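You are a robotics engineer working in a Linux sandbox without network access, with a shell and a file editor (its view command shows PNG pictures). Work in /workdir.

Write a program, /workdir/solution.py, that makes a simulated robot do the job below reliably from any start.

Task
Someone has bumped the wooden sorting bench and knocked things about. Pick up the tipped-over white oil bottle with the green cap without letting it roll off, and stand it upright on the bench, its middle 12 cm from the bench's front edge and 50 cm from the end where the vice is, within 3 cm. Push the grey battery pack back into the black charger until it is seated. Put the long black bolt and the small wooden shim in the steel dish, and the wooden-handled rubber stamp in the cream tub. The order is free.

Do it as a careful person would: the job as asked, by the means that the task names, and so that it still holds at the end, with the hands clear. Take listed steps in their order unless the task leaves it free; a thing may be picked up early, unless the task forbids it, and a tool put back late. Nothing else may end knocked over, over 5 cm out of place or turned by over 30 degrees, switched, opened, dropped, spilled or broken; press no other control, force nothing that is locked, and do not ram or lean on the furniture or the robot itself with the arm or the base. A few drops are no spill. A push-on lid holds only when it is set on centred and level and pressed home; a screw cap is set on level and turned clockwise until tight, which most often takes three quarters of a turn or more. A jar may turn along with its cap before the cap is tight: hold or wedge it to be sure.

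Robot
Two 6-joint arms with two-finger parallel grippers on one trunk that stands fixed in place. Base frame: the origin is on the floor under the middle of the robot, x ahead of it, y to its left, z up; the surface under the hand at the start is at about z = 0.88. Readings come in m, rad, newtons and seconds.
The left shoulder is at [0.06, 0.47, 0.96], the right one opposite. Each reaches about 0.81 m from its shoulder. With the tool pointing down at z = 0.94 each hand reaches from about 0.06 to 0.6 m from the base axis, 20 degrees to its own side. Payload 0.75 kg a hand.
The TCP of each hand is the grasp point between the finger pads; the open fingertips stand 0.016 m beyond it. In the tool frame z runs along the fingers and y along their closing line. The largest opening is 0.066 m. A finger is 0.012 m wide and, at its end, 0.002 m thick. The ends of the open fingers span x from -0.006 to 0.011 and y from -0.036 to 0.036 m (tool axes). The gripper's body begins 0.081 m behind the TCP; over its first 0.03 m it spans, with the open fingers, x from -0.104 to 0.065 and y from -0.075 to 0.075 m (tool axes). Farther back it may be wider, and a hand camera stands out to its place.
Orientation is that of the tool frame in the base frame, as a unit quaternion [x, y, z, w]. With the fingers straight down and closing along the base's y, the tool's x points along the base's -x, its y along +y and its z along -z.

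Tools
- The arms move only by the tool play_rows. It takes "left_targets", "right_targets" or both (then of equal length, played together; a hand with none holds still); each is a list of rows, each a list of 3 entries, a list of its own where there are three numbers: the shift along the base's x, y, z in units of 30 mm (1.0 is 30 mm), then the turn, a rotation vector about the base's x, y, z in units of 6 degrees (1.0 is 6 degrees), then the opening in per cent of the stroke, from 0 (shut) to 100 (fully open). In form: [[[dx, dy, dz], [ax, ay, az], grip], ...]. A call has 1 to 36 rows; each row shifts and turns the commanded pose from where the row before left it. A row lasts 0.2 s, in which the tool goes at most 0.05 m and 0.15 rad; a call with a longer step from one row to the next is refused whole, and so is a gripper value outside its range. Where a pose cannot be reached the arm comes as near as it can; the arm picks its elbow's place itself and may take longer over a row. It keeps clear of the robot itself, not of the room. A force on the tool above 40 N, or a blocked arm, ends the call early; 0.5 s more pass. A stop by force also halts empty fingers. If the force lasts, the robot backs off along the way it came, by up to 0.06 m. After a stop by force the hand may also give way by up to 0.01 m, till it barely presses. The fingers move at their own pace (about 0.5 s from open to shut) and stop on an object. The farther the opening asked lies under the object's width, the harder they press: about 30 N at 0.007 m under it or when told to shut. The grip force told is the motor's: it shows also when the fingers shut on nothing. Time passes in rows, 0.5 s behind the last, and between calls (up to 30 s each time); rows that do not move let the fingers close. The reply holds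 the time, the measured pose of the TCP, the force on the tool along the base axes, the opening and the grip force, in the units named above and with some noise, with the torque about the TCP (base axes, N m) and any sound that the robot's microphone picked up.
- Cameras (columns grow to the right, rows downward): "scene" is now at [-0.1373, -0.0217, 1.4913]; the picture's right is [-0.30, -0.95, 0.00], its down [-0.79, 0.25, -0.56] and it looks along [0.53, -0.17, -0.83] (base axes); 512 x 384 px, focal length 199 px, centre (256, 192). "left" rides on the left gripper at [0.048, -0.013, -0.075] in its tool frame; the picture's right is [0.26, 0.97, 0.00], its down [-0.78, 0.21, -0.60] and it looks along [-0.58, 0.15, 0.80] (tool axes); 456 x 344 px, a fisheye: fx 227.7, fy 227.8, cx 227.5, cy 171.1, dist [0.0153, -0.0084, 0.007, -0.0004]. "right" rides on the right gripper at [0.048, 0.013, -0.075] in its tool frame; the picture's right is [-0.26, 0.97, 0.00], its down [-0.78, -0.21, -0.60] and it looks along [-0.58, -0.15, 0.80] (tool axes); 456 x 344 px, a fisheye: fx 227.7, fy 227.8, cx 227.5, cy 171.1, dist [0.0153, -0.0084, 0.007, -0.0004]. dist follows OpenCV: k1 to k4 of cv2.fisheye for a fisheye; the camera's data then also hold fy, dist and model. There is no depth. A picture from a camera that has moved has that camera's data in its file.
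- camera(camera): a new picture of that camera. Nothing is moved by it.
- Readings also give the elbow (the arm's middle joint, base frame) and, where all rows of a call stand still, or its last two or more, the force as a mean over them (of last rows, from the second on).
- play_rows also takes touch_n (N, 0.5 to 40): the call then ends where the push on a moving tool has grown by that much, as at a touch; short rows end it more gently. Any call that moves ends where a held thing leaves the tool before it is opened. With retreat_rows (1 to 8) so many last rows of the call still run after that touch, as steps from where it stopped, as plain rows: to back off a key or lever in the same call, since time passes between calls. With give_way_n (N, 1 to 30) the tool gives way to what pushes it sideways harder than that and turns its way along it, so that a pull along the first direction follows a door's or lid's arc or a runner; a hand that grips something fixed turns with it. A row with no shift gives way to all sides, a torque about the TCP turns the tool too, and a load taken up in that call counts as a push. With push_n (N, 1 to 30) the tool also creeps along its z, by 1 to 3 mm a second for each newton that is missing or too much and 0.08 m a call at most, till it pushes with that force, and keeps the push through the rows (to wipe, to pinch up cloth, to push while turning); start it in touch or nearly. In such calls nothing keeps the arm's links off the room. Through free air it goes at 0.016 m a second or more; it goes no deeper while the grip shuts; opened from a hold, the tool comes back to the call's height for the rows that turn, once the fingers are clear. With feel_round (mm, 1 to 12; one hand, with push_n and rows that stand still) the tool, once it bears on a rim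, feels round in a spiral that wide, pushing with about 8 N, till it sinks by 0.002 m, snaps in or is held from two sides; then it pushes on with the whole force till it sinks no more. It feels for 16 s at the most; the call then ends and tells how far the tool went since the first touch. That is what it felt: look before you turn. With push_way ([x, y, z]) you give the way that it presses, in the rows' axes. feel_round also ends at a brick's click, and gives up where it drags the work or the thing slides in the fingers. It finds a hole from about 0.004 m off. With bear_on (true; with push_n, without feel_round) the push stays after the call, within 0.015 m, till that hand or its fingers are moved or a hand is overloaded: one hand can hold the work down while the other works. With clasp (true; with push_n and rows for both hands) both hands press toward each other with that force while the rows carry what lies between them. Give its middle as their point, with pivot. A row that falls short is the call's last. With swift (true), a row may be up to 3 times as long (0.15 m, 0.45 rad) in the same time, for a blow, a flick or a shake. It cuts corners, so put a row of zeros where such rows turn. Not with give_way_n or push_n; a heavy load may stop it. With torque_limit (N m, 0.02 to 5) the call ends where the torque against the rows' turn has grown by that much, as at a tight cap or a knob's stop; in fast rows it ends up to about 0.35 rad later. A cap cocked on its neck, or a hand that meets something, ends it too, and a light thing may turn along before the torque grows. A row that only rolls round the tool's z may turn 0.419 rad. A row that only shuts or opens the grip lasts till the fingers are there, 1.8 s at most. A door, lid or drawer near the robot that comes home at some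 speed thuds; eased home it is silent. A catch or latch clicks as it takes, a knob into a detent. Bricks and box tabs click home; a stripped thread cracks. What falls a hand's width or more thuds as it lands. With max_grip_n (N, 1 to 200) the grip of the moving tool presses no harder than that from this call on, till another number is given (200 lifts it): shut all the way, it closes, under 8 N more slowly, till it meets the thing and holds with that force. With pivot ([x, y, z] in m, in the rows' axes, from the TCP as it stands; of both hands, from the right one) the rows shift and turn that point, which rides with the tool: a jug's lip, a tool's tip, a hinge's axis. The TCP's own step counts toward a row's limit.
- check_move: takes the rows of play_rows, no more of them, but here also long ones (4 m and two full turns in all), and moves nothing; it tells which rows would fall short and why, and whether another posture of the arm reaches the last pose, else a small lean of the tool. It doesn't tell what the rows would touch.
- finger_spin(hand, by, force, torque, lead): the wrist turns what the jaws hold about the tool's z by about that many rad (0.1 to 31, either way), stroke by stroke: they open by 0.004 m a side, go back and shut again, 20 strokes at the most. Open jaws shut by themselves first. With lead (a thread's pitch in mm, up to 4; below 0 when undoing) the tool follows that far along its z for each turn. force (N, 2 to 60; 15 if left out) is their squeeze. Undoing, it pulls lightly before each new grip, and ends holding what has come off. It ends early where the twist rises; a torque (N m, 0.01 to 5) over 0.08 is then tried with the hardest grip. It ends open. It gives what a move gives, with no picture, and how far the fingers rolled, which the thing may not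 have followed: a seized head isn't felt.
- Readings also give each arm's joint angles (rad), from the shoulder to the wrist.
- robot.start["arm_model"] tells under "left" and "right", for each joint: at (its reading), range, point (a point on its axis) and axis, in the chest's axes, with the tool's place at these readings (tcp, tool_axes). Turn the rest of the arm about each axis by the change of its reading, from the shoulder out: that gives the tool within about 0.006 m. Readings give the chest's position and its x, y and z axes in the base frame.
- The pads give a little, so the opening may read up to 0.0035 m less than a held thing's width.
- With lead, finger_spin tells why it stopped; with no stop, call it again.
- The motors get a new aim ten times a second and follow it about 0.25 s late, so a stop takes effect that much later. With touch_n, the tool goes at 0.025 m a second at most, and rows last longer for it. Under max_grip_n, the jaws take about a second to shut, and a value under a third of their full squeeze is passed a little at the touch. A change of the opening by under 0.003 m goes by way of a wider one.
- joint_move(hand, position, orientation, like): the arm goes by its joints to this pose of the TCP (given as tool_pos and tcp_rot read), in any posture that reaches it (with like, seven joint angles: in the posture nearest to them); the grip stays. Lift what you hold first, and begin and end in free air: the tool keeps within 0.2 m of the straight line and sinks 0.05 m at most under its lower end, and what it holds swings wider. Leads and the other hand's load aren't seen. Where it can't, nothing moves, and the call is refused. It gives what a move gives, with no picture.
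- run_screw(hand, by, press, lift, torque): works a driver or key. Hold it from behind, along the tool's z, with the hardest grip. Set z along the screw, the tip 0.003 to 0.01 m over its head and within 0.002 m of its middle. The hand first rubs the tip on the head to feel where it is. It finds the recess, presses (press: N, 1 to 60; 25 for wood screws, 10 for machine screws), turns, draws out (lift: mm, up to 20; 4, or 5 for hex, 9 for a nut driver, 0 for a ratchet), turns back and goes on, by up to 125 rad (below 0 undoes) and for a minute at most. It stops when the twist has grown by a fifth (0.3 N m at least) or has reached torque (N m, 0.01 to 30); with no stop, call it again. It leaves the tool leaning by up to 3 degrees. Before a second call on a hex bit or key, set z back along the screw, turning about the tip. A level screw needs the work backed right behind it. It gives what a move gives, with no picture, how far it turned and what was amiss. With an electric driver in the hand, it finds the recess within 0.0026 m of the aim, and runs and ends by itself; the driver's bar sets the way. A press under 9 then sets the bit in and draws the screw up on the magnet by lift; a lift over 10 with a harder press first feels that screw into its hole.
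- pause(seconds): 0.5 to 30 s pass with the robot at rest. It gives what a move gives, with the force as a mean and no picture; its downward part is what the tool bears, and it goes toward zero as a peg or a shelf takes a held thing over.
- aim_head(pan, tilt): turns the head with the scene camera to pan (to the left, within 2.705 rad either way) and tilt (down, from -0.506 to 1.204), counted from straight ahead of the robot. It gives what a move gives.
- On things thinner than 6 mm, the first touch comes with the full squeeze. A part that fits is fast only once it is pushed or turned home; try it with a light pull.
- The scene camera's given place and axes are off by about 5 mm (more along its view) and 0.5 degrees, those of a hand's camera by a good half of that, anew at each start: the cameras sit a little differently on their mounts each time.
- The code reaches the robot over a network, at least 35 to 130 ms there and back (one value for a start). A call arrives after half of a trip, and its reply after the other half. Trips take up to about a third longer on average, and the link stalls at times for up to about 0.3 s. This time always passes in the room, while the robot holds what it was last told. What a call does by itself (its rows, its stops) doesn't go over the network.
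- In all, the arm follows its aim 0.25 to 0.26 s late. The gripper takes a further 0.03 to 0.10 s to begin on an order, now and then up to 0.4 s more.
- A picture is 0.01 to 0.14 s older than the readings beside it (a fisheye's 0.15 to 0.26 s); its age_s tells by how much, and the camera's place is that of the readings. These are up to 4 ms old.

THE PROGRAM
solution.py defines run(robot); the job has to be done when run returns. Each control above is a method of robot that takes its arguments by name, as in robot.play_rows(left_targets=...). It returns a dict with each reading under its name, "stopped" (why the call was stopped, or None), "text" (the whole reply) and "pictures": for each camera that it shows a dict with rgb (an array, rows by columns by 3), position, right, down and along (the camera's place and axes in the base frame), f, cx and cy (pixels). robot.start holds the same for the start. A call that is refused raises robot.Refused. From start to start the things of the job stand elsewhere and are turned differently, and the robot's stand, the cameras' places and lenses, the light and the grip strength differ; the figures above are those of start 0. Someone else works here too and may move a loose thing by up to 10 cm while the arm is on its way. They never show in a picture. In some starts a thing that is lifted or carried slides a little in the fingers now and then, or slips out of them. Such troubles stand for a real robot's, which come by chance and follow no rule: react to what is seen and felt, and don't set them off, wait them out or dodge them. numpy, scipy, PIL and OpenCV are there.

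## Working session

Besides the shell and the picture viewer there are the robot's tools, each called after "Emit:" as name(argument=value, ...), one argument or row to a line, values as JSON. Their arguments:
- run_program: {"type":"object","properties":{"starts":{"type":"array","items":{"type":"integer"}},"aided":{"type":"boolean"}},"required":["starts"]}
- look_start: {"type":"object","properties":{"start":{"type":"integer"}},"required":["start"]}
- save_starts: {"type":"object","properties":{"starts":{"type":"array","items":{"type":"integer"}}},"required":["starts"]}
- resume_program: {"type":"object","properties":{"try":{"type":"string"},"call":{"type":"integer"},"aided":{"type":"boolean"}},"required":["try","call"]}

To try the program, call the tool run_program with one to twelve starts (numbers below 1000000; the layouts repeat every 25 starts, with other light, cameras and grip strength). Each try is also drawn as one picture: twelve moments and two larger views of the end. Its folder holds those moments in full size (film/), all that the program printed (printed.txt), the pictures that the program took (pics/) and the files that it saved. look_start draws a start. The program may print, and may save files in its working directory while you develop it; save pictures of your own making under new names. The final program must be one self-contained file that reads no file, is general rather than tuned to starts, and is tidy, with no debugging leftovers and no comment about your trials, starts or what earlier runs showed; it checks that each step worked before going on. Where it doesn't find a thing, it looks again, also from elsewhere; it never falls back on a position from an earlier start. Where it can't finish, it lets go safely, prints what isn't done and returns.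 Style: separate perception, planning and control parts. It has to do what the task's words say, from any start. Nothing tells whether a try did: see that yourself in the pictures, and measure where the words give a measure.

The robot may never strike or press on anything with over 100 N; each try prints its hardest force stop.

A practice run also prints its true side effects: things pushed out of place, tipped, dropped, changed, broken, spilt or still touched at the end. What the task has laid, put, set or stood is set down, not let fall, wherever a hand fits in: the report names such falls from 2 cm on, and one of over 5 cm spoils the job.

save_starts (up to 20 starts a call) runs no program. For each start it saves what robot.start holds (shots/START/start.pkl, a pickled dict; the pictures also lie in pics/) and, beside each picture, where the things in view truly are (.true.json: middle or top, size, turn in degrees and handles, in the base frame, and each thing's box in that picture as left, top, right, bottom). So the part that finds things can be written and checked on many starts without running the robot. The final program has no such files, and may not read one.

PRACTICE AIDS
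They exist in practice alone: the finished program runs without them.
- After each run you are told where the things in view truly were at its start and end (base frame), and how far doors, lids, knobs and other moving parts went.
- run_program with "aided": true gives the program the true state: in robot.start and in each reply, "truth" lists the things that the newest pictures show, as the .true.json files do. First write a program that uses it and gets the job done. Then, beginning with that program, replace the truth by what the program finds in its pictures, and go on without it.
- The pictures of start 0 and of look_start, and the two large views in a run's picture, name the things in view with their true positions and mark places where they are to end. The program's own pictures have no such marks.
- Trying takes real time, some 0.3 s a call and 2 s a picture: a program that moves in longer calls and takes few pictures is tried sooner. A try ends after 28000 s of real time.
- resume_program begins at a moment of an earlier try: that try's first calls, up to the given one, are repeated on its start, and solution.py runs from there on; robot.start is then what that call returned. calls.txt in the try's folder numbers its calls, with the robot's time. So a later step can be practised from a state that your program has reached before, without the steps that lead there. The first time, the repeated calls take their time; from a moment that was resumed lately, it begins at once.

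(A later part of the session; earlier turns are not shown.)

```bash
cd /workdir; cat src/p0_head.py src/p1_geometry.py src/p2a_solids.py
```

```text
"""Tidy the sorting bench: stand the oil bottle up, seat the battery, put three loose things away.

The file has five parts: geometry, models, perception, planning and control, and then the job.
Lengths are in metres and angles in radians unless a name says otherwise; poses are 4 x 4 matrices.
"""
import itertools
from collections import Counter
from copy import copy
from dataclasses import dataclass, replace

import cv2
import numpy as np
from scipy import fft
from scipy.spatial import ConvexHull
from scipy.spatial.transform import Rotation

cv2.setNumThreads(1)
# ======================================================================================
# Geometry
# ======================================================================================

X, Y, Z = 0, 1, 2
UP = np.array([0.0, 0.0, 1.0])


def turn(axis, angle):
    """Rotation matrices about a coordinate axis; the angle may be an array."""
    i, j = (axis + 1) % 3, (axis + 2) % 3
    R = np.zeros(np.shape(angle) + (3, 3))
    R[..., axis, axis] = 1
    R[..., i, i] = R[..., j, j] = np.cos(angle)
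    R[..., j, i] = np.sin(angle)
    R[..., i, j] = -np.sin(angle)
    return R


def pose(R=np.eye(3), p=(0, 0, 0)):
    R, p = np.asarray(R, float), np.asarray(p, float)
    T = np.zeros(np.broadcast_shapes(R.shape[:-2], p.shape[:-1]) + (4, 4))
    T[..., :3, :3], T[..., :3, 3], T[..., 3, 3] = R, p, 1
    return T


def inverse(T):
    R = np.swapaxes(T[..., :3, :3], -1, -2)
    return pose(R, -(R @ T[..., :3, 3:])[..., 0])


def apply(T, points):
    """Points (n, 3) as placed by one pose, or by each of a batch of poses."""
    points = np.asarray(points, float)
    if T.ndim == 2:
        return points @ T[:3, :3].T + T[:3, 3]
    return points @ np.swapaxes(T[..., :3, :3], -1, -2) + T[..., None, :3, 3]


def shifted(T, shift):
    return pose(T[..., :3, :3], T[..., :3, 3] + shift)


def nudged(T, step):
    """The pose shifted by step[:3] and turned about its own origin by the rotation vector step[3:]."""
    step = np.asarray(step, float)
    return pose(Rotation.from_rotvec(step[..., 3:]).as_matrix() @ T[..., :3, :3], T[..., :3, 3] + step[..., :3])


def difference(A, B):
    """The step that nudges B into A."""
    R = A[..., :3, :3] @ np.swapaxes(B[..., :3, :3], -1, -2)
    return np.concatenate([A[..., :3, 3] - B[..., :3, 3], Rotation.from_matrix(R).as_rotvec()], -1)


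def length(v):
    return np.linalg.norm(v, axis=-1)


def unit(v):
    return v / (length(v)[..., None] + 1e-12)


def attitude(heading, tilt, roll=0.0):
    """Tool axes for fingers that point down, leant outward by tilt and sideways by roll."""
    return turn(Z, heading) @ turn(Y, np.pi - np.asarray(tilt)) @ turn(X, roll)


def grid(*axes):
    """Every combination of the given values, as one flat array for each axis."""
    return [a.ravel() for a in np.meshgrid(*axes, indexing='ij')]


def disc(radius, spacing):
    """Level offsets on a grid, within a radius."""
    steps = np.arange(-(radius // spacing), radius // spacing + 1) * spacing
    offsets = np.c_[(*grid(steps, steps), np.zeros(len(steps) ** 2))]
    return offsets[length(offsets) <= radius + 1e-9]


def sample(image, pixels, blend=cv2.INTER_LINEAR):
    """Image values at the given pixels; zero outside the picture."""
    flat = np.asarray(pixels, np.float32).reshape(-1, 2)
    padded = np.pad(flat, ((0, -len(flat) % 1024 or 1024 * (len(flat) == 0)), (0, 0))).reshape(-1, 1024, 2)
    values = cv2.remap(image, padded, None, blend)
    return values.reshape((-1,) + image.shape[2:])[:len(flat)].reshape(pixels.shape[:-1] + image.shape[2:])


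class Kinematics:
    """One arm's joint readings, and where they truly put its tool and its camera.

    error holds what calibration finds: six joint offsets, then a nudge of the camera on its mount,
    then a nudge of the shoulder.
    """

    LOW = np.array([-3.05, -1.81, 0.20, -3.05, -1.83, -3.05])
    HIGH = np.array([3.05, 1.22, 3.10, 3.05, 2.19, 3.05])
    UPPER_ARM, FOREARM, HAND = np.array([0.06, 0, 0.3]), 0.3, 0.2
    ERROR_SPREAD = np.array([0.04, 0.02, 0.02, 0.06, 0.03, 0.06] + [0.003] * 3 + [0.005] * 3
                            + [0.003] * 3 + [0.005] * 3)

    def __init__(self, side, start):
        self.side = side
        self.sign = 1 if side == 'left' else -1
        self.shoulder = np.array([0.06, 0.47 * self.sign, 0.96])
        self.error = np.zeros(18)
        self.mount = inverse(self.nominal(self.read(start))) @ given_pose(start['pictures'][side])

    def read(self, reply):
        q = np.array(reply[self.side + '_joint angles'])[[0, 1, 3, 4, 5, 6]]
        return q * [-1, 1, 1, -1, 1, -1] if self.side == 'left' else q

    def links(self, q):
        """Elbow, wrist and tool pose, counted from the shoulder."""
        R = turn(Z, q[..., 0]) @ turn(Y, q[..., 1])
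        elbow = R @ self.UPPER_ARM
        R = R @ turn(Y, q[..., 2])
        wrist = elbow + self.FOREARM * R[..., Z]
        R = R @ turn(Z, q[..., 3]) @ turn(Y, q[..., 4]) @ turn(Z, q[..., 5])
        return elbow, wrist, pose(R, wrist + self.HAND * R[..., Z])

    def spine(self, q):
        """Centres and radii of spheres that hold the upper arm and the forearm."""
        q = q + self.error[:6]
        elbow, wrist, _ = self.links(q)
        knee = (turn(Z, q[..., 0]) @ turn(Y, q[..., 1]))[..., Z] * self.UPPER_ARM[Z]
        centres = np.concatenate([np.linspace(0.3 * knee, knee, 10, axis=-2),
                                  np.linspace(elbow, wrist, 13, axis=-2)], -2)
        return centres + self.shoulder, np.r_[[0.022] * 9, 0.03, [0.032] * 13]

    def base(self, error):
        return nudged(pose(p=self.shoulder), error[12:])

    def nominal(self, q):
        """The tool's pose as the robot itself reckons it."""
        return shifted(self.links(q)[2], self.shoulder)

    def tool(self, q, error=None):
        error = self.error if error is None else error
        return self.base(error) @ self.links(q + error[:6])[2]

    def lens(self, error=None):
        """The camera's pose in the tool frame."""
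        return nudged(self.mount, (self.error if error is None else error)[6:12])

    def camera(self, q, error=None):
        return self.tool(q, error) @ self.lens(error)

    def joints(self, T, reach=None):
        """Readings that bring the tool to T: NaN where it is out of reach.

        With reach, a wrist that would lie farther than that from the shoulder is drawn in instead.
        """
        T = inverse(self.base(self.error)) @ T
        R = T[..., :3, :3]
        wrist = T[..., :3, 3] - self.HAND * R[..., Z]
        out, up = np.hypot(wrist[..., X], wrist[..., Y]), wrist[..., Z]
        if reach is not None:
            out = np.minimum(out, np.sqrt(np.maximum(reach ** 2 - up ** 2, 0)))
        a, b, crank = length(self.UPPER_ARM), self.FOREARM, np.arctan2(*self.UPPER_ARM[[X, Z]])
        cosine = (out ** 2 + up ** 2 - a * a - b * b) / (2 * a * b)
        bend = np.arccos(np.clip(cosine, -1, 1))
        waist = np.arctan2(wrist[..., Y], wrist[..., X])
        shoulder = np.arctan2(out, up) - np.arctan2(b * np.sin(bend), a + b * np.cos(bend)) - crank
        M = np.swapaxes(turn(Z, waist) @ turn(Y, shoulder + bend + crank), -1, -2) @ R
        q = np.stack([waist, shoulder, bend + crank, np.arctan2(M[..., 1, 2], M[..., 0, 2]),
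                      np.arccos(np.clip(M[..., 2, 2], -1, 1)), np.arctan2(M[..., 2, 1], -M[..., 2, 0])], -1)
        return np.where((np.abs(cosine) <= 1)[..., None], q - self.error[:6], np.nan)

    def freedom(self, q):
        """How far a posture is from joint limits, a straight elbow and a straight wrist; below 0 it is unfit."""
        margins = np.concatenate([q - self.LOW - 0.08, self.HIGH - 0.08 - q, q[..., 2:3] - 0.42,
                                  q[..., 4:5] - 0.25, 2.55 - np.abs(q[..., 3:4])], -1)
        return np.nan_to_num(margins.min(-1), nan=-1.0)

    def ease(self, q):
        """As freedom, for postures in which the forearm need not be rolled far."""
        return np.minimum(self.freedom(q), np.nan_to_num(1.75 - np.abs(q[..., 3])))

    def bearing(self, point):
        return np.arctan2(point[..., Y] - self.shoulder[Y], point[..., X] - self.shoulder[X])


def given_pose(picture):
    """The camera pose that comes with a picture."""
    u, _, vt = np.linalg.svd(np.array([picture['right'], picture['down'], picture['along']], float).T)
    return pose(u @ vt, picture['position'])


class Camera:
    """A pinhole or fisheye lens at a pose."""

    def __init__(self, picture, place):
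        self.pose = place
        self.focal = np.array([picture['f'], picture.get('fy', picture['f'])], float)
        self.centre = np.array([picture['cx'], picture['cy']], float)
        self.fisheye = picture.get('dist')
        self.size = np.array(picture['rgb'].shape[1::-1])

    @property
    def position(self):
        return self.pose[:3, 3]

    def pixels(self, local):
        """Pixels of points given in the camera's own axes."""
        if self.fisheye is None:
            return local[..., :2] / np.maximum(local[..., 2:], 1e-6) * self.focal + self.centre
        off = np.hypot(local[..., 0], local[..., 1]) + 1e-12
        angle = np.arctan2(off, local[..., 2])
        stretch = 1 + angle ** 2 * np.polyval(self.fisheye[::-1], np.minimum(angle, 1.5) ** 2)
        return local[..., :2] * (angle * stretch / off)[..., None] * self.focal + self.centre

    def local(self, points):
        return (points - self.position) @ self.pose[:3, :3]

    def project(self, points):
        return self.pixels(self.local(points))
# ======================================================================================
# Models: the shapes of the things, of the bench's fittings and of the gripper
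# ======================================================================================

MM = 0.001
BENCH_Z = 0.88
FAR = 0.06
MAX_GAP = 0.066
(WOOD, WHITE, GREEN, ORANGE, OLIVE, BLACK, CHARCOAL, GREY, PLATE, CREAM, STEEL, SLATE, BLUE, RED,
 LABELLED, CASING, GLOSSY, OTHER) = range(18)
# Surfaces that show as either of two materials, the usual one first.
BLENDS = {LABELLED: [ORANGE, WHITE], CASING: [BLACK, CHARCOAL], GLOSSY: [PLATE, BLACK]}


class Solid:
    """A profile swept round a core rectangle: a box, a rounded block, a bowl or a body of revolution.

    The profile runs from the bottom outward and up, as (distance from the core, height, material of the
    surface from there on). The first and the last point are closed by flat faces. All sizes are in mm.
    Distances leave out a bowl's floor, so that they tell the room between its walls.
    """

    SPACING = 5 * MM

    def __init__(self, core, profile, at=(0, 0), underside=None):
        self.core, self.at = np.array(core) * MM, np.array([*at, 0]) * MM
        self.profile = np.array([p[:2] for p in profile]) * MM
        self.materials = [profile[0][2] if underside is None else underside] + [p[2] for p in profile]
        self.corner = np.array([-FAR, self.profile[:, 1].min() - FAR])
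        outline = np.vstack([[-1, self.profile[0, 1]], self.profile, [-1, self.profile[-1, 1]]])
        if self.profile[-1, 1] < self.profile[:, 1].max():
            outline[[0, -1]] = self.profile[[0, -1]] - [0, 1]
        out, up = (np.arange(low, high + FAR, MM) for low, high in zip(self.corner, self.profile.max(0)))
        cells = np.stack(np.meshgrid(out, up), -1)
        nearest, inside = np.full(cells.shape[:2], FAR), np.zeros(cells.shape[:2], bool)
        for a, b in zip(outline, outline[1:]):
            along = np.clip((cells - a) @ (b - a) / ((b - a) @ (b - a)), 0, 1)
            nearest = np.minimum(nearest, length(cells - a - along[..., None] * (b - a)))
            if a[1] != b[1]:
                crossing = a[0] + (cells[..., 1] - a[1]) * (b[0] - a[0]) / (b[1] - a[1])
                inside ^= ((a[1] > cells[..., 1]) != (b[1] > cells[..., 1])) & (cells[..., 0] < crossing)
        self.table = (np.where(inside, -nearest, nearest) - FAR).astype(np.float32)

    def distance(self, points):
        """Signed distance to the surface, up to FAR."""
        dx, dy = (np.abs(points[..., i] - self.at[i]) - self.core[i] for i in (X, Y))
        out = np.hypot(np.maximum(dx, 0), np.maximum(dy, 0)) + np.clip(np.maximum(dx, dy), -FAR + MM, 0)
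        return sample(self.table, (np.stack([out, points[..., Z] - self.at[Z]], -1) - self.corner) / MM) + FAR

    def moved(self, shift):
        twin = copy(self)
        twin.at = self.at + shift
        return twin

    def _ring(self):
        """Points round the core and the outward direction at each."""
        steps = int(np.clip(self.profile[:, 0].max() / 0.003 + 2, 2, 12))
        corners = self.core * [[1, 1], [-1, 1], [-1, -1], [1, -1], [1, 1]]
        ring = []
        for k, (here, ahead) in enumerate(zip(corners, corners[1:])):
            ring += [[*here, (k + i / steps) * np.pi / 2] for i in range(steps)]
            count = int(np.ceil(length(ahead - here) / self.SPACING))
            ring += [[*(here + (ahead - here) * i / count), (k + 1) * np.pi / 2] for i in range(count)]
        ring = np.array(ring)
        return ring[:, :2], np.c_[np.cos(ring[:, 2]), np.sin(ring[:, 2])]

    def mesh(self):
        """Vertices (levels, ring, 3), and the material of the band above each level."""
        knots = np.vstack([[0, self.profile[0, 1], 0], np.c_[self.profile, np.ones(len(self.profile))],
                           [0, self.profile[-1, 1], 0]])
        levels, materials = [], []
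        for a, b, material in zip(knots, knots[1:], self.materials):
            count = int(np.ceil(length((b - a) * [1, 1, self.core.max()]) / self.SPACING))
            levels += list(np.linspace(a, b, count, endpoint=False))
            materials += [material] * count
        out, up, scale = np.array(levels + [knots[-1]]).T[:, :, None, None]
        core, outward = self._ring()
        flat = scale * core + out * outward
        return np.concatenate([flat, np.broadcast_to(up, flat.shape[:2] + (1,))], -1) + self.at, np.array(materials)


def block(x, y, z):
    """A box between the given bounds, in mm."""
    return Solid([np.ptp(x) / 2 - 1, np.ptp(y) / 2 - 1], [(1, z[0], OTHER), (1, z[1], OTHER)], (np.mean(x), np.mean(y)))


def patch(half, at, height, around, material):
    """A flat rectangle of another material on a top face, in mm."""
    return Solid(np.subtract(half, 1), [(3.5, height - 0.6, around), (1, height, material)], at)


class Shape:
    """Solids that make up one body."""

    def __init__(self, *solids):
        self.solids = solids
        reach = [np.r_[s.core + s.profile[:, 0].max(), 0] for s in solids]
        low = np.min([s.at - r + UP * s.profile[:, 1].min() for s, r in zip(solids, reach)], 0)
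        high = np.max([s.at + r + UP * s.profile[:, 1].max() for s, r in zip(solids, reach)], 0)
        self.middle, self.half = (low + high) / 2, (high - low) / 2

    def distance(self, points):
        return np.min([solid.distance(points) for solid in self.solids], 0)


class Model(Shape):
    """A thing of the job: a shape with the faces and edges by which it is recognised.

    rests are the ways it can lie, as (axis, degrees) from upright; symmetry tells how many times it looks
    the same in a turn about its own z (0: always); marks are flat patches and recesses that only show;
    wobble is how far it may lean from a rest.
    """

    def __init__(self, *solids, marks=(), rests=((X, 0),), symmetry=1, wobble=0.015):
        super().__init__(*solids)
        self.marks, self.symmetry = marks, symmetry
        faces, edges = zip(*[self._features(*solid.mesh()) for solid in solids + tuple(marks)])
        faces, edges = np.vstack(faces), np.vstack(edges)
        faces = faces[(self.distance(faces[:, :3]) > -0.4 * MM) & (faces[:, 6] > 1e-8)]
        for mark in marks:
            faces = faces[(mark.distance(faces[:, :3]) > MM) | (faces[:, 7] == mark.materials[-1])]
        edges = edges[(self.distance(edges[:, :3]) > -0.4 * MM) & (length(edges[:, 3:6]) > 0.3 * MM)]
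        self.face_points, self.face_normals, self.face_areas = faces[:, :3], faces[:, 3:6], faces[:, 6]
        self.face_materials = faces[:, 7].astype(int)
        self.edge_points, self.edge_ways = edges[:, :3], edges[:, 3:6]
        self.edge_normals, self.edge_inward = edges[:, 6:12].reshape(-1, 2, 3), edges[:, 12:18].reshape(-1, 2, 3)
        self.edge_materials = edges[:, 18:].astype(int)
        ridge = (self.edge_normals.prod(1).sum(-1) < 0.6) & \
                ((self.edge_inward[:, 0] * self.edge_normals[:, 1]).sum(-1) < 0)
        self.edge_marked = ridge | (edges[:, 18] != edges[:, 19])
        vertices = np.vstack([solid.mesh()[0].reshape(-1, 3) for solid in solids])
        hull = ConvexHull(vertices)
        self.hull, self.walls = vertices[hull.vertices], np.unique(hull.equations.round(4), axis=0)
        self.points = thinned(vertices, 4 * MM)
        self.rests = [self.resting(turn(axis, np.radians(angle))) for axis, angle in rests]
        self.tallest = max(apply(rest, self.hull)[:, Z].max() for rest in self.rests)
        self.hollow = self.distance(self.middle[None])[0] > 0.01
        self.slender = np.median(self.half) < 0.3 * self.half.max()
        self.unrest = np.diag(1 / np.array([0.02, 0.02, wobble * 0.05, wobble, wobble, 0.4]) ** 2)

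    def apart(self, A, B):
        """How far the thing's points lie from each other in two poses, counting what looks the same as the same."""
        corners = self.middle + np.vstack([np.diag(self.half), -np.diag(self.half)])
        if not self.symmetry:
            corners = corners[[2, 5]]
        twins = pose(turn(Z, np.linspace(0, 2 * np.pi, self.symmetry or 1, endpoint=False)))
        return length(apply(A @ twins, corners) - apply(B, corners)).max(-1).min()

    def footing(self, place):
        """How high over the bench the thing's lowest point is; 0 where that is too little to tell."""
        height = apply(place, self.hull)[:, Z].min() - BENCH_Z
        return height if height > 7 * MM else 0.0

    def resting(self, R):
        """The pose with these axes that stands on z = 0 with its middle over the origin."""
        return pose(R, [*-(R @ self.middle)[:2], -(self.hull @ R[Z]).min()])

    @staticmethod
    def _features(v, materials):
        ahead = np.roll(v, -1, 1)
        centres = (v[:-1] + v[1:] + ahead[:-1] + ahead[1:]) / 4
        areas = np.cross(ahead[1:] - v[:-1], v[1:] - ahead[:-1]) / 2
        kinds = np.broadcast_to(materials[:, None, None], centres.shape[:2] + (1,))
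        face = np.concatenate([centres, unit(areas), length(areas)[..., None], kinds], -1)

        def edges(a, b, f, g):
            middle = (a + b) / 2
            return np.concatenate([middle, b - a, f[..., 3:6], g[..., 3:6], f[..., :3] - middle, g[..., :3] - middle,
                                   f[..., 7:], g[..., 7:]], -1).reshape(-1, 20)

        return face.reshape(-1, 8), np.vstack([edges(v[1:-1], ahead[1:-1], face[:-1], face[1:]),
                                               edges(v[:-1], v[1:], np.roll(face, 1, 1), face)])


def thinned(points, spacing):
    """The outermost point in each cell of a grid."""
    points = points[np.argsort(-length(points - points.mean(0)))]
    return points[np.unique(np.round(points / spacing).astype(int), axis=0, return_index=True)[1]]


def box_points(a, b, spacing):
    """Points on the faces of the body between two rectangles, each (x from, x to, y from, y to, z) in mm."""
    a, b = np.array(a) * MM, np.array(b) * MM
    points = []
    for x0, x1, y0, y1, z in np.linspace(a, b, int(abs(b[4] - a[4]) / spacing) + 2):
        x, y = grid(np.linspace(x0, x1, int((x1 - x0) / spacing) + 2),
                    np.linspace(y0, y1, int((y1 - y0) / spacing) + 2))
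        on_face = np.isin(x, [x0, x1]) | np.isin(y, [y0, y1]) | (z in (a[4], b[4]))
        points.append(np.c_[x, y, np.full(len(x), z)][on_face])
    return np.vstack(points)


class Gripper:
    """The gripper in its tool frame. A finger's y counts from its pad."""

    FINGER = [(-1, 9, 0, 2.5, 16), (-8, 12.5, 0.5, 9, 0), (-21, 20, 4, 23, -30), (-29, 30, 6, 27, -48),
              (-23, 23, 6.5, 28, -60), (-23, 23, 6.5, 28, -73)]
    BODY = [((-24, 24, -76, 76, -73), (-24, 24, -76, 76, -98)), ((-42, 20, -22, 22, -87), (-42, 20, -22, 22, -133)),
            ((-106, -90, -27, 27, -97), (-116, -42, -27, 27, -120)),
            ((-116, -42, -27, 27, -120), (-80, -42, -27, 27, -135)),
            ((-25, 25, -28, 28, -133), (-25, 25, -28, 28, -225))]
    CAMERA = ((24, 65, 0, 28, -71), (24, 65, 0, 28, -93))
    PAD = np.array([3, 0, 6]) * MM
    BETWEEN = np.c_[(*grid(np.arange(-6.0, 13, 3), [0], np.arange(-20, 17, 3)),)] * MM
    SIGHT = unit(PAD - np.array([48, 0, -75]) * MM)
    BODY_MARGIN = 5 * MM

    sections = [box_points(a, b, 5 * MM if a[4] > -20 else 9 * MM) for a, b in zip(FINGER, FINGER[1:])]
    body = np.vstack([box_points(a, b, 14 * MM) for a, b in BODY])

    @classmethod
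    def fingers(cls, gap):
        """The convex sections of both fingers."""
        return [(section + [0, gap / 2, 0]) * [1, side, 1] for section in cls.sections for side in (1, -1)]

    @classmethod
    def lowest(cls, tools, gap):
        """The height of the fingers' lowest point in each of the given tool poses."""
        corners = np.array([(x, side * (y + gap / 2 / MM), z) for x0, x1, y0, y1, z in cls.FINGER
                            for x in (x0, x1) for y in (y0, y1) for side in (1, -1)]) * MM
        return (tools[..., Z, :3] @ corners.T).min(-1) + tools[..., Z, 3]

    @classmethod
    def points(cls, kin, gap):
        """Points on the whole gripper, and the extra room that each should keep."""
        fingers = np.vstack(cls.fingers(gap))
        body = np.vstack([cls.body, box_points(*cls.CAMERA, 10 * MM) * [1, -kin.sign, 1]])
        return np.vstack([fingers, body]), np.r_[np.zeros(len(fingers)), np.full(len(body), cls.BODY_MARGIN)]


def clear_pixels(camera, lens, gap, load=None):
    """The pixels of a hand camera that show the room: inside the lens's circle, beside the fingers and their load."""
    mask = np.zeros(camera.size[::-1], np.uint8)
    cv2.circle(mask, tuple(camera.centre.astype(int)), 246, 1, -1)
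    mask[[0, -1]] = mask[:, [0, -1]] = 0
    for section in Gripper.fingers(gap) + ([] if load is None else [load]):
        pixels = camera.pixels(apply(inverse(lens), section))
        cv2.fillConvexPoly(mask, cv2.convexHull(np.round(pixels).astype(np.int32)), 0)
    return cv2.erode(mask, np.ones((7, 7)))
```

```bash
cd /workdir; cat src/p2b_things.py src/p3a_calibration.py
```

```text
MODELS = {
    'bottle': Model(Solid((0, 0), [(19, 0, WHITE), (22.8, 2.5, WHITE), (22.8, 65.3, GREEN), (22.8, 75.1, WHITE),
                                   (22.8, 80.2, WHITE), (18, 88.7, WHITE), (8.7, 103.7, WHITE), (8.7, 107.8, GREEN),
                                   (11.7, 110.4, GREEN), (11.7, 126.1, GREEN)]),
                    rests=[(X, 0), (X, 90)], symmetry=0),
    'stamp': Model(Solid((28, 11.2), [(0.6, 0, RED), (0.6, 2.4, ORANGE), (2.5, 2.8, LABELLED), (2.5, 16, ORANGE),
                                      (1, 17.5, ORANGE)]),
                   Solid((0, 0), [(8.6, 17, ORANGE), (7.6, 27, ORANGE), (7.5, 37, ORANGE), (12.4, 49, ORANGE),
                                  (15.6, 58, ORANGE), (15.4, 65, ORANGE), (11.2, 72, ORANGE), (5, 75.8, ORANGE)]),
                   rests=[(X, 0), (X, 88), (Y, 108)], symmetry=2),
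    'shim': Model(Solid((58.4, 5.4), [(0.5, 0, OLIVE), (0.5, 19.6, OLIVE)]), rests=[(X, 0), (X, 90)], symmetry=2),
    'bolt': Model(Solid((0, 0), [(6, 0, BLACK), (6, 4.4, BLACK), (2.7, 4.4, BLACK), (2.7, 59.4, BLACK)]),
                  rests=[(X, 93.4)], symmetry=0),
    'battery': Model(Solid((10.9, 9.5), [(2.8, 0, CASING), (2.8, 24, CASING)]),
                     Solid((6.9, 4.3), [(11.8, 23.8, CASING), (15.9, 29.4, CASING), (17.9, 38.6, GREY),
                                        (18.6, 45, GREY), (17.6, 50.1, GREY), (14, 52.2, GLOSSY)]),
                     rests=[(X, 0), (X, 180), (X, 90), (Y, 90)], symmetry=2),
    'charger': Model(Solid((32.8, 56), [(5.5, 0, SLATE), (6.5, 42.5, SLATE), (2.3, 47.2, SLATE)]),
                     marks=[patch((28.2, 12.1), (0, -40.3), 47.2, SLATE, BLUE),
                            patch((16, 14.1), (0, 20), 47.2, SLATE, BLACK)],
                     rests=[(X, 0), (Y, 91), (Y, -91)], wobble=0.08),
    'tub': Model(Solid((22.4, 27.4), [(15.7, 0, CREAM), (18.8, 5.9, CREAM), (18.8, 58.5, CREAM), (17.3, 58.5, CREAM),
                                      (15, 4, CREAM)]), symmetry=2),
    'dish': Model(Solid((0, 0), [(60, 0, OTHER), (66, 8, OTHER), (72.5, 38, OTHER), (74.5, 40.5, STEEL),
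                                 (70.5, 40.5, STEEL), (66, 20, STEEL), (61, 14, STEEL)]), symmetry=0),
}

# The battery's foot in the charger's frame when it is seated, and how deep the socket is.
SEAT, SOCKET_DEPTH = np.array([0, 20, 20.2]) * MM, 27 * MM
# The things that hold others, and how high their floors are.
FLOORS = {'dish': 14 * MM, 'tub': 4 * MM, 'charger': SEAT[Z]}
MODELS['loaded charger'] = Model(*MODELS['charger'].solids, *[solid.moved(SEAT) for solid in MODELS['battery'].solids],
                                 marks=MODELS['charger'].marks[:1], rests=[(X, 0), (Y, 91), (Y, -91)], wobble=0.08)

# What is built on the bench, in mm in the bench frame: x inward from the front edge, y along it from the vice's end.
FITTINGS = [Shape(block(*bounds)) for bounds in [
    ((-10, 138), (-210, -50), (0, 25)),  # foot of the vice
    ((-90, 108), (-200, -60), (-40, 125)),  # vice
    ((452, 620), (-415, 0), (0, 320)),  # drawer cabinet
    ((515, 620), (-1500, -490), (0, 110)),  # cable trunking
    ((480, 520), (-625, -575), (15, 90)),  # the charger's plug
    ((208, 432), (-940, -760), (0, 20)),  # scale
    ((20, 175), (-1090, -965), (0, 20)),  # ink pad
    ((60, 620), (-1500, -1085), (0, 200)),  # motor test rig
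    ((610, 680), (-1500, 400), (0, 700)),  # wall
]]


class World:
    """The bench, the poses of the things on it, and the last known middles of those that have gone missing."""

    def __init__(self, bench):
        self.bench = bench
        self.poses, self.lost = {}, {}

    def bodies(self, without=()):
        return [(shape, self.bench) for shape in FITTINGS] + \
               [(MODELS[name], place) for name, place in self.poses.items() if name not in without]

    def changed(self, name, place):
        """A copy in which a thing lies elsewhere, or is gone if place is None."""
        world = World(self.bench)
        world.poses = {other: known for other, known in {**self.poses, name: place}.items() if known is not None}
        return world

    def middle(self, name):
        return apply(self.poses[name], MODELS[name].middle)

    def holder(self, name, place):
        """The holder within whose outline the middle or the foot of a thing lies at this place, or None."""
        for holder in FLOORS:
            if holder in self.poses and name not in FLOORS:
                points = apply(inverse(self.poses[holder]) @ place, [MODELS[name].middle, np.zeros(3)])
                walls = MODELS[holder].walls
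                if (points @ walls[:, :3].T + walls[:, 3]).max(1).min() < -2 * MM:
                    return holder
        return None

    def distance(self, points, without=(), within=0.035):
        """From each point to the nearest body; FAR where that is not within the given range."""
        flat = np.ascontiguousarray(points.reshape(-1, 3).T, np.float32)
        nearest = np.full(flat.shape[1], FAR, np.float32)
        for shape, place in self.bodies(without):
            middle, half = apply(place, shape.middle), np.abs(place[:3, :3]) @ shape.half + within
            near = np.flatnonzero(flat[Z] < middle[Z] + half[Z])
            for axis in (Y, X):
                near = near[np.abs(flat[axis, near] - middle[axis]) < half[axis]]
            if len(near):
                nearest[near] = np.minimum(nearest[near], shape.distance(apply(inverse(place), flat[:, near].T)))
        return nearest.reshape(points.shape[:-1])

    def clearance(self, poses, points, without=()):
        """The least free space round a thing's points in each of many poses."""
        flat, points = poses.reshape(-1, 4, 4), thinned(points, 8 * MM)
        parts = [self.distance(apply(part, points), without).min(-1)
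                 for part in np.array_split(flat, len(flat) // 300 + 1)]
        return np.concatenate(parts).reshape(poses.shape[:-2])

    def room(self, kin, q, gap, load=None, floor=0.0, stride=1):
        """The least free space round the arm in each posture.

        load is a carried thing's points in the tool frame. The bench counts as lying floor higher than it does
        for the fingers and the load, and at its true height for the rest. A stride makes the test rough and quick.
        """
        q = np.atleast_2d(q)
        if len(q) > 200:
            return np.concatenate([self.room(kin, part, gap, load, floor, stride)
                                   for part in np.array_split(q, len(q) // 200 + 1)])
        points, extra = Gripper.points(kin, gap)
        if load is not None:
            points, extra = np.vstack([points, load]), np.r_[extra, np.zeros(len(load))]
        points, extra = apply(kin.tool(q), points[::stride]), extra[::stride]
        above = points[..., Z] - BENCH_Z - np.where(extra > 0, max(floor, 0), floor)
        hand = (np.minimum(self.distance(points), above) - extra).min(1)
        centres, radii = kin.spine(q)
        return np.minimum(hand, (self.distance(centres, within=FAR) - radii).min(1))
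# ======================================================================================
# Perception: pictures, calibration and the bench
# ======================================================================================

WOOD_RGB = np.array([190, 160, 132], np.float32)

# Each material's log_colour where the bench shows as WOOD_RGB: lit, shaded, and the spread of brightness,
# warmth and tint.
COLOURS = {
    WOOD: ((5.24, 0.157, 0.167), (5.02, 0.171, 0.190), (0.07, 0.013, 0.016)),
    WHITE: ((5.48, 0.010, 0.035), (4.90, 0.095, 0.120), (0.11, 0.024, 0.024)),
    GREEN: ((4.80, -0.45, 0.270), (4.30, -0.40, 0.260), (0.16, 0.075, 0.140)),
    ORANGE: ((4.95, 0.245, 0.350), (4.30, 0.340, 0.460), (0.13, 0.035, 0.045)),
    OLIVE: ((4.85, 0.135, 0.188), (4.00, 0.215, 0.275), (0.09, 0.019, 0.019)),
    BLACK: ((3.90, 0.130, 0.110), (2.90, 0.030, -0.02), (0.28, 0.095, 0.065)),
    CHARCOAL: ((4.40, 0.020, 0.000), (3.60, 0.040, 0.010), (0.16, 0.026, 0.026)),
    GREY: ((5.05, -0.015, -0.05), (4.45, 0.070, 0.055), (0.19, 0.024, 0.021)),
    PLATE: ((5.10, 0.015, -0.05), (4.55, 0.015, -0.055), (0.16, 0.018, 0.020)),
    CREAM: ((5.00, 0.060, 0.110), (4.15, 0.100, 0.150), (0.15, 0.026, 0.022)),
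    STEEL: ((5.15, 0.020, 0.045), (4.35, 0.025, 0.050), (0.16, 0.020, 0.022)),
    SLATE: ((4.35, -0.035, -0.115), (3.75, 0.110, 0.040), (0.21, 0.042, 0.028)),
    BLUE: ((5.15, -0.07, -0.250), (4.40, -0.26, -0.690), (0.16, 0.050, 0.075)),
    RED: ((4.30, 0.620, 0.120), (3.40, 0.660, 0.150), (0.18, 0.090, 0.050)),
}
# What else a picture may show, and how often: the bench lit and in shadow, grey things, and anything at all.
BACKDROP = [(2.0, COLOURS[WOOD]), (0.25, ((4.95, 0.174, 0.193), (4.55, 0.180, 0.195), (0.11, 0.018, 0.018))),
            (0.2, ((5.2, 0.04, 0.05), (4.5, 0.04, 0.02), (0.3, 0.07, 0.05))),
            (0.2, ((5.0, 0.05, 0.05), (3.6, 0.05, 0.05), (0.6, 0.25, 0.25)))]


def log_colour(rgb):
    """Per pixel: log brightness, log red over green and log green over blue."""
    c = np.log(rgb.astype(np.float32) + 8)
    return np.stack([c.mean(-1), c[..., 0] - c[..., 1], c[..., 1] - c[..., 2]], -1)


class Palette:
    """A table of how likely each colour is to be each material rather than backdrop, from 0 to 255."""

    LOW, STEP, SIZE = np.array([2.1, -0.8, -0.9]), np.array([0.07, 0.014, 0.014]), (56, 96, 112)

    def __init__(self):
        colours = (np.stack(grid(*map(np.arange, self.SIZE))).T * self.STEP + self.LOW).astype(np.float32)
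        backdrop = sum(share * self._density(colours, *colour) for share, colour in BACKDROP)
        self.table = np.zeros((OTHER + 1, len(colours)), np.uint8)
        for material, colour in COLOURS.items():
            self.table[material] = 255 / (1 + backdrop / self._density(colours, *colour))
        for material, parts in BLENDS.items():
            self.table[material] = self.table[parts].max(0)

    @staticmethod
    def _density(colours, lit, shaded, spread):
        axes = np.array([[1, 0, 0], [0, 0.5, -1], [0, 0.5, 1]]) / spread
        off, way = (colours - np.float32(lit)) @ np.float32(axes), np.float32(np.subtract(shaded, lit) @ axes)
        off -= np.clip(off @ way / (way @ way), 0, 1)[:, None] * way
        return (1 + np.einsum('ij,ij->i', off, off) / 8) ** -5.5 / (np.prod(spread) * (1 + length(way) / 2.5))

    def entries(self, levelled):
        """Each pixel's place in the table."""
        cells = np.round((log_colour(cv2.GaussianBlur(levelled, (0, 0), 0.7)) - self.LOW) / self.STEP).astype(int)
        return np.ravel_multi_index(np.moveaxis(cells, -1, 0), self.SIZE, 'clip').astype(np.float32)


PALETTE = Palette()


def wood_colour(rgb, earlier=()):
    """The bench's colour among the given pixels, or as in the camera's earlier pictures if there is little of it.

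    A camera keeps its cast, so the hue is that of the earlier pictures; in the first ones it is the warmest common hue.
    """
    colour, usual = log_colour(rgb), np.median(earlier, 0) if len(earlier) else WOOD_RGB
    bright = colour[colour[:, 0] > 4.2]
    if len(bright) < 1500:
        return usual
    hue = np.quantile(bright[:, 1:], 0.8, axis=0) if len(earlier) < 5 else log_colour(usual)[1:]
    alike = bright[length(bright[:, 1:] - hue) < 0.05]
    if len(alike) < 1200:
        return usual
    return np.median(rgb[length((colour - np.median(alike, 0)) / [0.4, 0.08, 0.08]) < 1.5], 0)


def wood_mask(levelled):
    """Bare bench in a picture that is levelled to show it as WOOD_RGB."""
    off = log_colour(cv2.GaussianBlur(levelled, (0, 0), 1.0)) - log_colour(WOOD_RGB)
    mask = (length(off[..., 1:]) < 0.10) & (np.abs(off[..., 0]) < 0.5)
    _, labels, stats, _ = cv2.connectedComponentsWithStats((~mask).astype(np.uint8))
    stain = (stats[labels, cv2.CC_STAT_AREA] < 120) & (off[..., 0] > -0.1)
    return (mask | stain).astype(np.uint8)


class View(Camera):
    """A hand camera's picture with the posture that it was taken in, levelled by the colour of the bench."""

    def __init__(self, picture, kin, q, gap, earlier_woods):
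        super().__init__(picture, kin.camera(q))
        self.kin, self.q, self.gap, self.rgb = kin, q, gap, picture['rgb']
        self.clear = clear_pixels(self, kin.lens(), gap)
        self.wood_rgb = wood_colour(self.rgb[self.clear > 0][::4], earlier_woods)
        self.levelled = self.rgb * (WOOD_RGB / self.wood_rgb).astype(np.float32)
        self.wood = cv2.erode(wood_mask(self.levelled) & self.clear, np.ones((5, 5)))
        self.entries = PALETTE.entries(self.levelled)

    @property
    def tool(self):
        return self.pose @ inverse(self.kin.lens())

    def hide(self, load):
        """Leave out the pixels that show a carried thing, given as points in the tool frame."""
        self.clear = clear_pixels(self, self.kin.lens(), self.gap, load)
        self.wood = self.wood & self.clear

    def colours(self, pixels):
        return sample(self.entries, pixels, cv2.INTER_NEAREST).astype(np.int32)

    def likeness(self, pixels, materials):
        """How much the picture looks like the given materials at the given pixels, from 0 to 1."""
        return PALETTE.table[materials, self.colours(pixels)] / np.float32(255)


class Grain:
    """The wood grain of the bench top, seen from above at 1 mm a cell, and where it is known."""

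    CELL, HALF_PATCH, HALF_SPAN = 0.001, 24, 400

    def __init__(self, corner, texture, weight):
        self.corner, self.texture, self.weight = np.array(corner), texture, weight

    @classmethod
    def of(cls, view):
        ahead = view.position[:2] + 0.2 * view.pose[:2, Z]
        corner = np.round(ahead / cls.CELL).astype(int) - cls.HALF_SPAN
        span = 2 * cls.HALF_SPAN
        cells = np.stack(grid(*[np.arange(1.5, span, 4)] * 2), -1).reshape(span // 4, span // 4, 2)
        points = cls.points(cells + corner)
        pixels = cv2.resize(view.project(points).astype(np.float32), (span, span))
        footprint = length(points - view.position) ** 2 / (view.position[Z] - BENCH_Z) / view.focal[0]
        footprint = cv2.resize(footprint.astype(np.float32), (span, span))
        seen = (cv2.remap(view.wood, pixels, None, cv2.INTER_NEAREST) > 0) & (footprint < 0.0035)
        shade = cv2.remap(np.log(view.rgb[..., 1:].mean(-1, dtype=np.float32) + 5), pixels, None, cv2.INTER_LINEAR)
        mask = seen.astype(np.float32)
        fine, coarse = (cv2.GaussianBlur(shade * mask, (0, 0), s) / (cv2.GaussianBlur(mask, (0, 0), s) + 1e-4)
                        for s in (1.0, 5.0))
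        j, i, width, height = cv2.boundingRect(seen.astype(np.uint8))
        window = np.s_[i:i + height, j:j + width]
        weight = mask / np.maximum(footprint / cls.CELL, 1) ** 3
        return cls(corner + [i, j], (np.clip(fine - coarse, -0.06, 0.06) * mask)[window].copy(), weight[window].copy())

    @classmethod
    def merged(cls, grains):
        low = np.min([g.corner for g in grains], 0)
        size = np.max([g.corner + g.texture.shape for g in grains], 0) - low
        texture, weight = np.zeros((2, *size), np.float32)
        for g in grains:
            (i, j), (h, w) = g.corner - low, g.texture.shape
            texture[i:i + h, j:j + w] += g.texture * g.weight
            weight[i:i + h, j:j + w] += g.weight
        return cls(low, texture / (weight + 1e-6), weight)

    @classmethod
    def points(cls, cells):
        return np.concatenate([cells * cls.CELL, np.full(cells.shape[:-1] + (1,), BENCH_Z)], -1)

    def cut(self, layer, corner, shape):
        """The part of a layer that starts at another corner; zero where it is unknown."""
        shift = np.c_[np.eye(2), (self.corner - corner)[::-1]]
        return cv2.warpAffine(layer, shift, tuple(shape[::-1]), flags=cv2.INTER_NEAREST)

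    def overlap(self, other):
        if not self.texture.size or not other.texture.size:
            return np.zeros(self.texture.shape, bool)
        return (self.weight > 0) & (other.cut(other.weight, self.corner, self.weight.shape) > 0)

    def match(self, other, reach):
        """Places of the same patches of grain in this map and in the other, sought within reach cells."""
        none, h = (np.zeros((0, 3)),) * 2, self.HALF_PATCH
        both = self.overlap(other)
        if both.sum() < 8 * h * h:
            return none
        filled = cv2.blur(both.astype(np.float32), (2 * h, 2 * h))[h:-h:h, h:-h:h] > 0.8
        middles = np.argwhere(filled) * h + h
        theirs = other.cut(other.texture, self.corner - reach, np.add(both.shape, 2 * reach))
        pairs = []
        for i, j in middles[::len(middles) // 60 + 1]:
            score = cv2.matchTemplate(theirs[i - h:i + h + 2 * reach, j - h:j + h + 2 * reach],
                                      self.texture[i - h:i + h, j - h:j + h], cv2.TM_CCOEFF_NORMED)
            _, best, _, (b, a) = cv2.minMaxLoc(score)
            if best > 0.55 and 0 < min(a, b) and max(a, b) < 2 * reach:
                pairs.append([i, j, i + a - reach + peak(score[a - 1:a + 2, b]),
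                              j + b - reach + peak(score[a, b - 1:b + 2])])
        if len(pairs) < 5:
            return none
        pairs = np.array(pairs) - 0.5
        _, agree = cv2.estimateAffine2D(pairs[:, :2].copy(), pairs[:, 2:].copy(),
                                        ransacReprojThreshold=3.5 if reach > 12 else 1.5)
        if agree is None or agree.sum() < max(5, 0.4 * len(pairs)):
            return none
        pairs = pairs[agree[:, 0] > 0]
        return self.points(pairs[:, :2] + self.corner), self.points(pairs[:, 2:] + self.corner)


def peak(three):
    """Where a parabola through three neighbouring values peaks, counted from the middle one."""
    return 0.5 * (three[2] - three[0]) / (2 * three[1] - three[0] - three[2] + 1e-12)


def on_bench(place, rays):
    """Where rays of a camera meet the bench, and how those points move when the camera is nudged."""
    way = rays @ place[:3, :3].T
    arm = way * ((BENCH_Z - place[Z, 3]) / way[:, Z:])
    along = np.eye(3)[:2] - (way[:, :2] / way[:, Z:])[:, :, None] * UP
    return (place[:3, 3] + arm)[:, :2], np.concatenate([along, np.cross(arm[:, None], along)], -1)


class Calibration:
    """Finds both arms' errors, and each picture's true pose, from the grain that pictures share."""

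    PLAY = np.array([0.0005] * 3 + [0.002] * 3)
    MATCH_SPREAD = 0.0005

    def __init__(self, kinematics):
        self.kinematics = list(kinematics)
        self.map = None

    def solve(self, views):
        """Adjust everything together; returns the share of each arm's views that are tied to others."""
        for reach in (36, 14, 5):
            grains = [Grain.of(view) for view in views]
            links = self._links(views, grains, reach)
            for tolerance in np.geomspace(max(reach / 2, 2), 2, 8):
                self._step(views, links, tolerance)
        tied = {i for link in links for i in link[:2]}
        if tied:
            self.map = Grain.merged([Grain.of(views[i]) for i in tied])
        return min(np.mean([i in tied for i, view in enumerate(views) if view.kin is kin]) for kin in self.kinematics)

    @staticmethod
    def _links(views, grains, reach):
        shared = np.zeros((len(views),) * 2)
        for i, j in itertools.combinations(range(len(views)), 2):
            shared[i, j] = shared[j, i] = grains[i].overlap(grains[j]).sum()
        links = []
        for i, j in sorted({(min(i, j), max(i, j)) for i in range(len(views)) for j in np.argsort(-shared[i])[:6]}):
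            here, there = grains[i].match(grains[j], reach) if i != j else ((), ())
            if len(here):
                links.append((i, j, views[i].local(here), views[j].local(there)))
        return links

    def _step(self, views, links, tolerance):
        """One robust Gauss-Newton step on the views' poses and the arms' errors."""
        count = 6 * len(views) + 18 * len(self.kinematics)
        normal, gradient = np.zeros((count, count)), np.zeros(count)

        def add(columns, slope, miss):
            normal[np.ix_(columns, columns)] += slope.T @ slope
            gradient[columns] += slope.T @ miss

        for i, j, rays_i, rays_j in links:
            (a, slope_a), (b, slope_b) = on_bench(views[i].pose, rays_i), on_bench(views[j].pose, rays_j)
            weight = self._weight(a - b, tolerance)
            add(np.r_[6 * i:6 * i + 6, 6 * j:6 * j + 6],
                (np.concatenate([slope_a, -slope_b], -1) * weight[..., None]).reshape(-1, 12),
                ((a - b) * weight).ravel())
        blocks = [6 * len(views) + 18 * k + np.arange(18) for k in range(len(self.kinematics))]
        for kin, block in zip(self.kinematics, blocks):
            own = [i for i, view in enumerate(views) if view.kin is kin]
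            q = np.array([views[i].q for i in own])
            expected = kin.camera(q)
            slopes = np.stack([difference(kin.camera(q, kin.error + 1e-5 * e), expected)
                               for e in np.eye(18)], -1) / 1e-5
            for i, place, slope in zip(own, expected, slopes):
                add(np.r_[6 * i:6 * i + 6, block], np.c_[np.eye(6), -slope] / self.PLAY[:, None],
                    difference(views[i].pose, place) / self.PLAY)
            add(block, np.diag(1 / kin.ERROR_SPREAD), kin.error / kin.ERROR_SPREAD)
        step = -np.linalg.solve(normal, gradient)
        for i, view in enumerate(views):
            view.pose = nudged(view.pose, step[6 * i:6 * i + 6])
        for kin, block in zip(self.kinematics, blocks):
            kin.error = kin.error + step[block]

    def _weight(self, miss, tolerance):
        return 1 / np.hypot(self.MATCH_SPREAD, length(miss) / tolerance)[:, None]

    def register(self, view):
        """Correct a later picture's pose against the grain of the first ones."""
        expected = view.pose
        here, there = Grain.of(view).match(self.map, 10)
        rays, stiffness = view.local(here), np.diag(1 / (2 * self.PLAY) ** 2)
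        for tolerance in (8, 4, 2, 2) if len(here) else ():
            spots, slope = on_bench(view.pose, rays)
            weight = self._weight(spots - there[:, :2], tolerance)
            slope, miss = (slope * weight[..., None]).reshape(-1, 6), ((spots - there[:, :2]) * weight).ravel()
            view.pose = nudged(view.pose, -np.linalg.solve(slope.T @ slope + stiffness, slope.T @ miss
                                                           + stiffness @ difference(view.pose, expected)))
        return len(here)


def rough_bench(picture):
    """The bench frame from the head camera: at the front corner by the vice, x inward; None if not seen."""
    x, y = np.arange(0.05, 1.1, 0.005), np.arange(-1.0, 1.0, 0.005)
    points = np.stack(np.broadcast_arrays(x[:, None], y, BENCH_Z), -1)
    rgb = sample(picture['rgb'], Camera(picture, given_pose(picture)).project(points))
    levelled = rgb * (WOOD_RGB / wood_colour(rgb.reshape(-1, 3)))
    wood = cv2.morphologyEx(wood_mask(levelled), cv2.MORPH_OPEN, np.ones((3, 3)))
    if not wood.any():
        return None
    _, labels, stats, _ = cv2.connectedComponentsWithStats(wood)
    top = labels == 1 + np.argmax(stats[1:, cv2.CC_STAT_AREA])
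    front = np.median(x[top.argmax(0)[top.any(0)]])
    rows = top[(x > front + 0.18) & (x < front + 0.42) & top.any(1)]
    if len(rows) < 10:
        return None
    return pose(p=[front, np.median(y[::-1][rows[:, ::-1].argmax(1)]), BENCH_Z])


def edge_points(views, bench, starts, outward):
    """Where the wood ends along scan lines across an edge (bench frame), as seen from the bench's side of it."""
    steps = np.arange(-0.07, 0.07, 0.001)
    lines = starts[:, None] + steps[:, None] * outward
    found = []
    for view in views:
        pixels = view.project(apply(bench, lines))
        wood, clear = sample(view.wood, pixels) > 0, sample(view.clear, pixels) > 0
        eye = apply(inverse(bench), view.position)
        for line, on, visible in zip(lines, wood, clear):
            last = len(on) - 1 - on[::-1].argmax()
            if 10 < last < len(on) - 25 and on[last - 10:last].all() and visible[last:last + 25].all():
                spot = line[last]
                if (spot - eye) @ outward > 0.005 and length(spot - eye) < 0.55:
                    found.append(spot + outward * 2.5 * length(spot - eye) / view.focal[0])
    return np.array(found).reshape(-1, 3)


def measure_bench(views, bench):
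    """The bench frame from calibrated hand pictures; None where they don't show both edges."""
    along = np.arange(-1.0, -0.24, 0.01)
    front = edge_points(views, bench, along[:, None] * [0, 1, 0], np.array([-1.0, 0, 0]))
    across = np.arange(0.18, 0.44, 0.01)
    end = edge_points(views, bench, across[:, None] * [1, 0, 0], np.array([0, 1.0, 0]))
    if len(front) < 20 or len(end) < 6:
        return None
    slopes, offsets = grid(np.arange(-0.06, 0.061, 0.004), np.arange(-0.07, 0.07, 0.002))
    close = np.abs(front[:, X] - slopes[:, None] * (front[:, Y] + 0.6) - offsets[:, None]) < 0.004
    front = front[close[close.sum(1).argmax()]]
    slope, offset = np.polyfit(front[:, Y], front[:, X], 1)
    side = np.median(end[:, Y] + slope * end[:, X])
    return bench @ pose(turn(Z, -slope), [offset + slope * side, side - slope * offset, 0])
```

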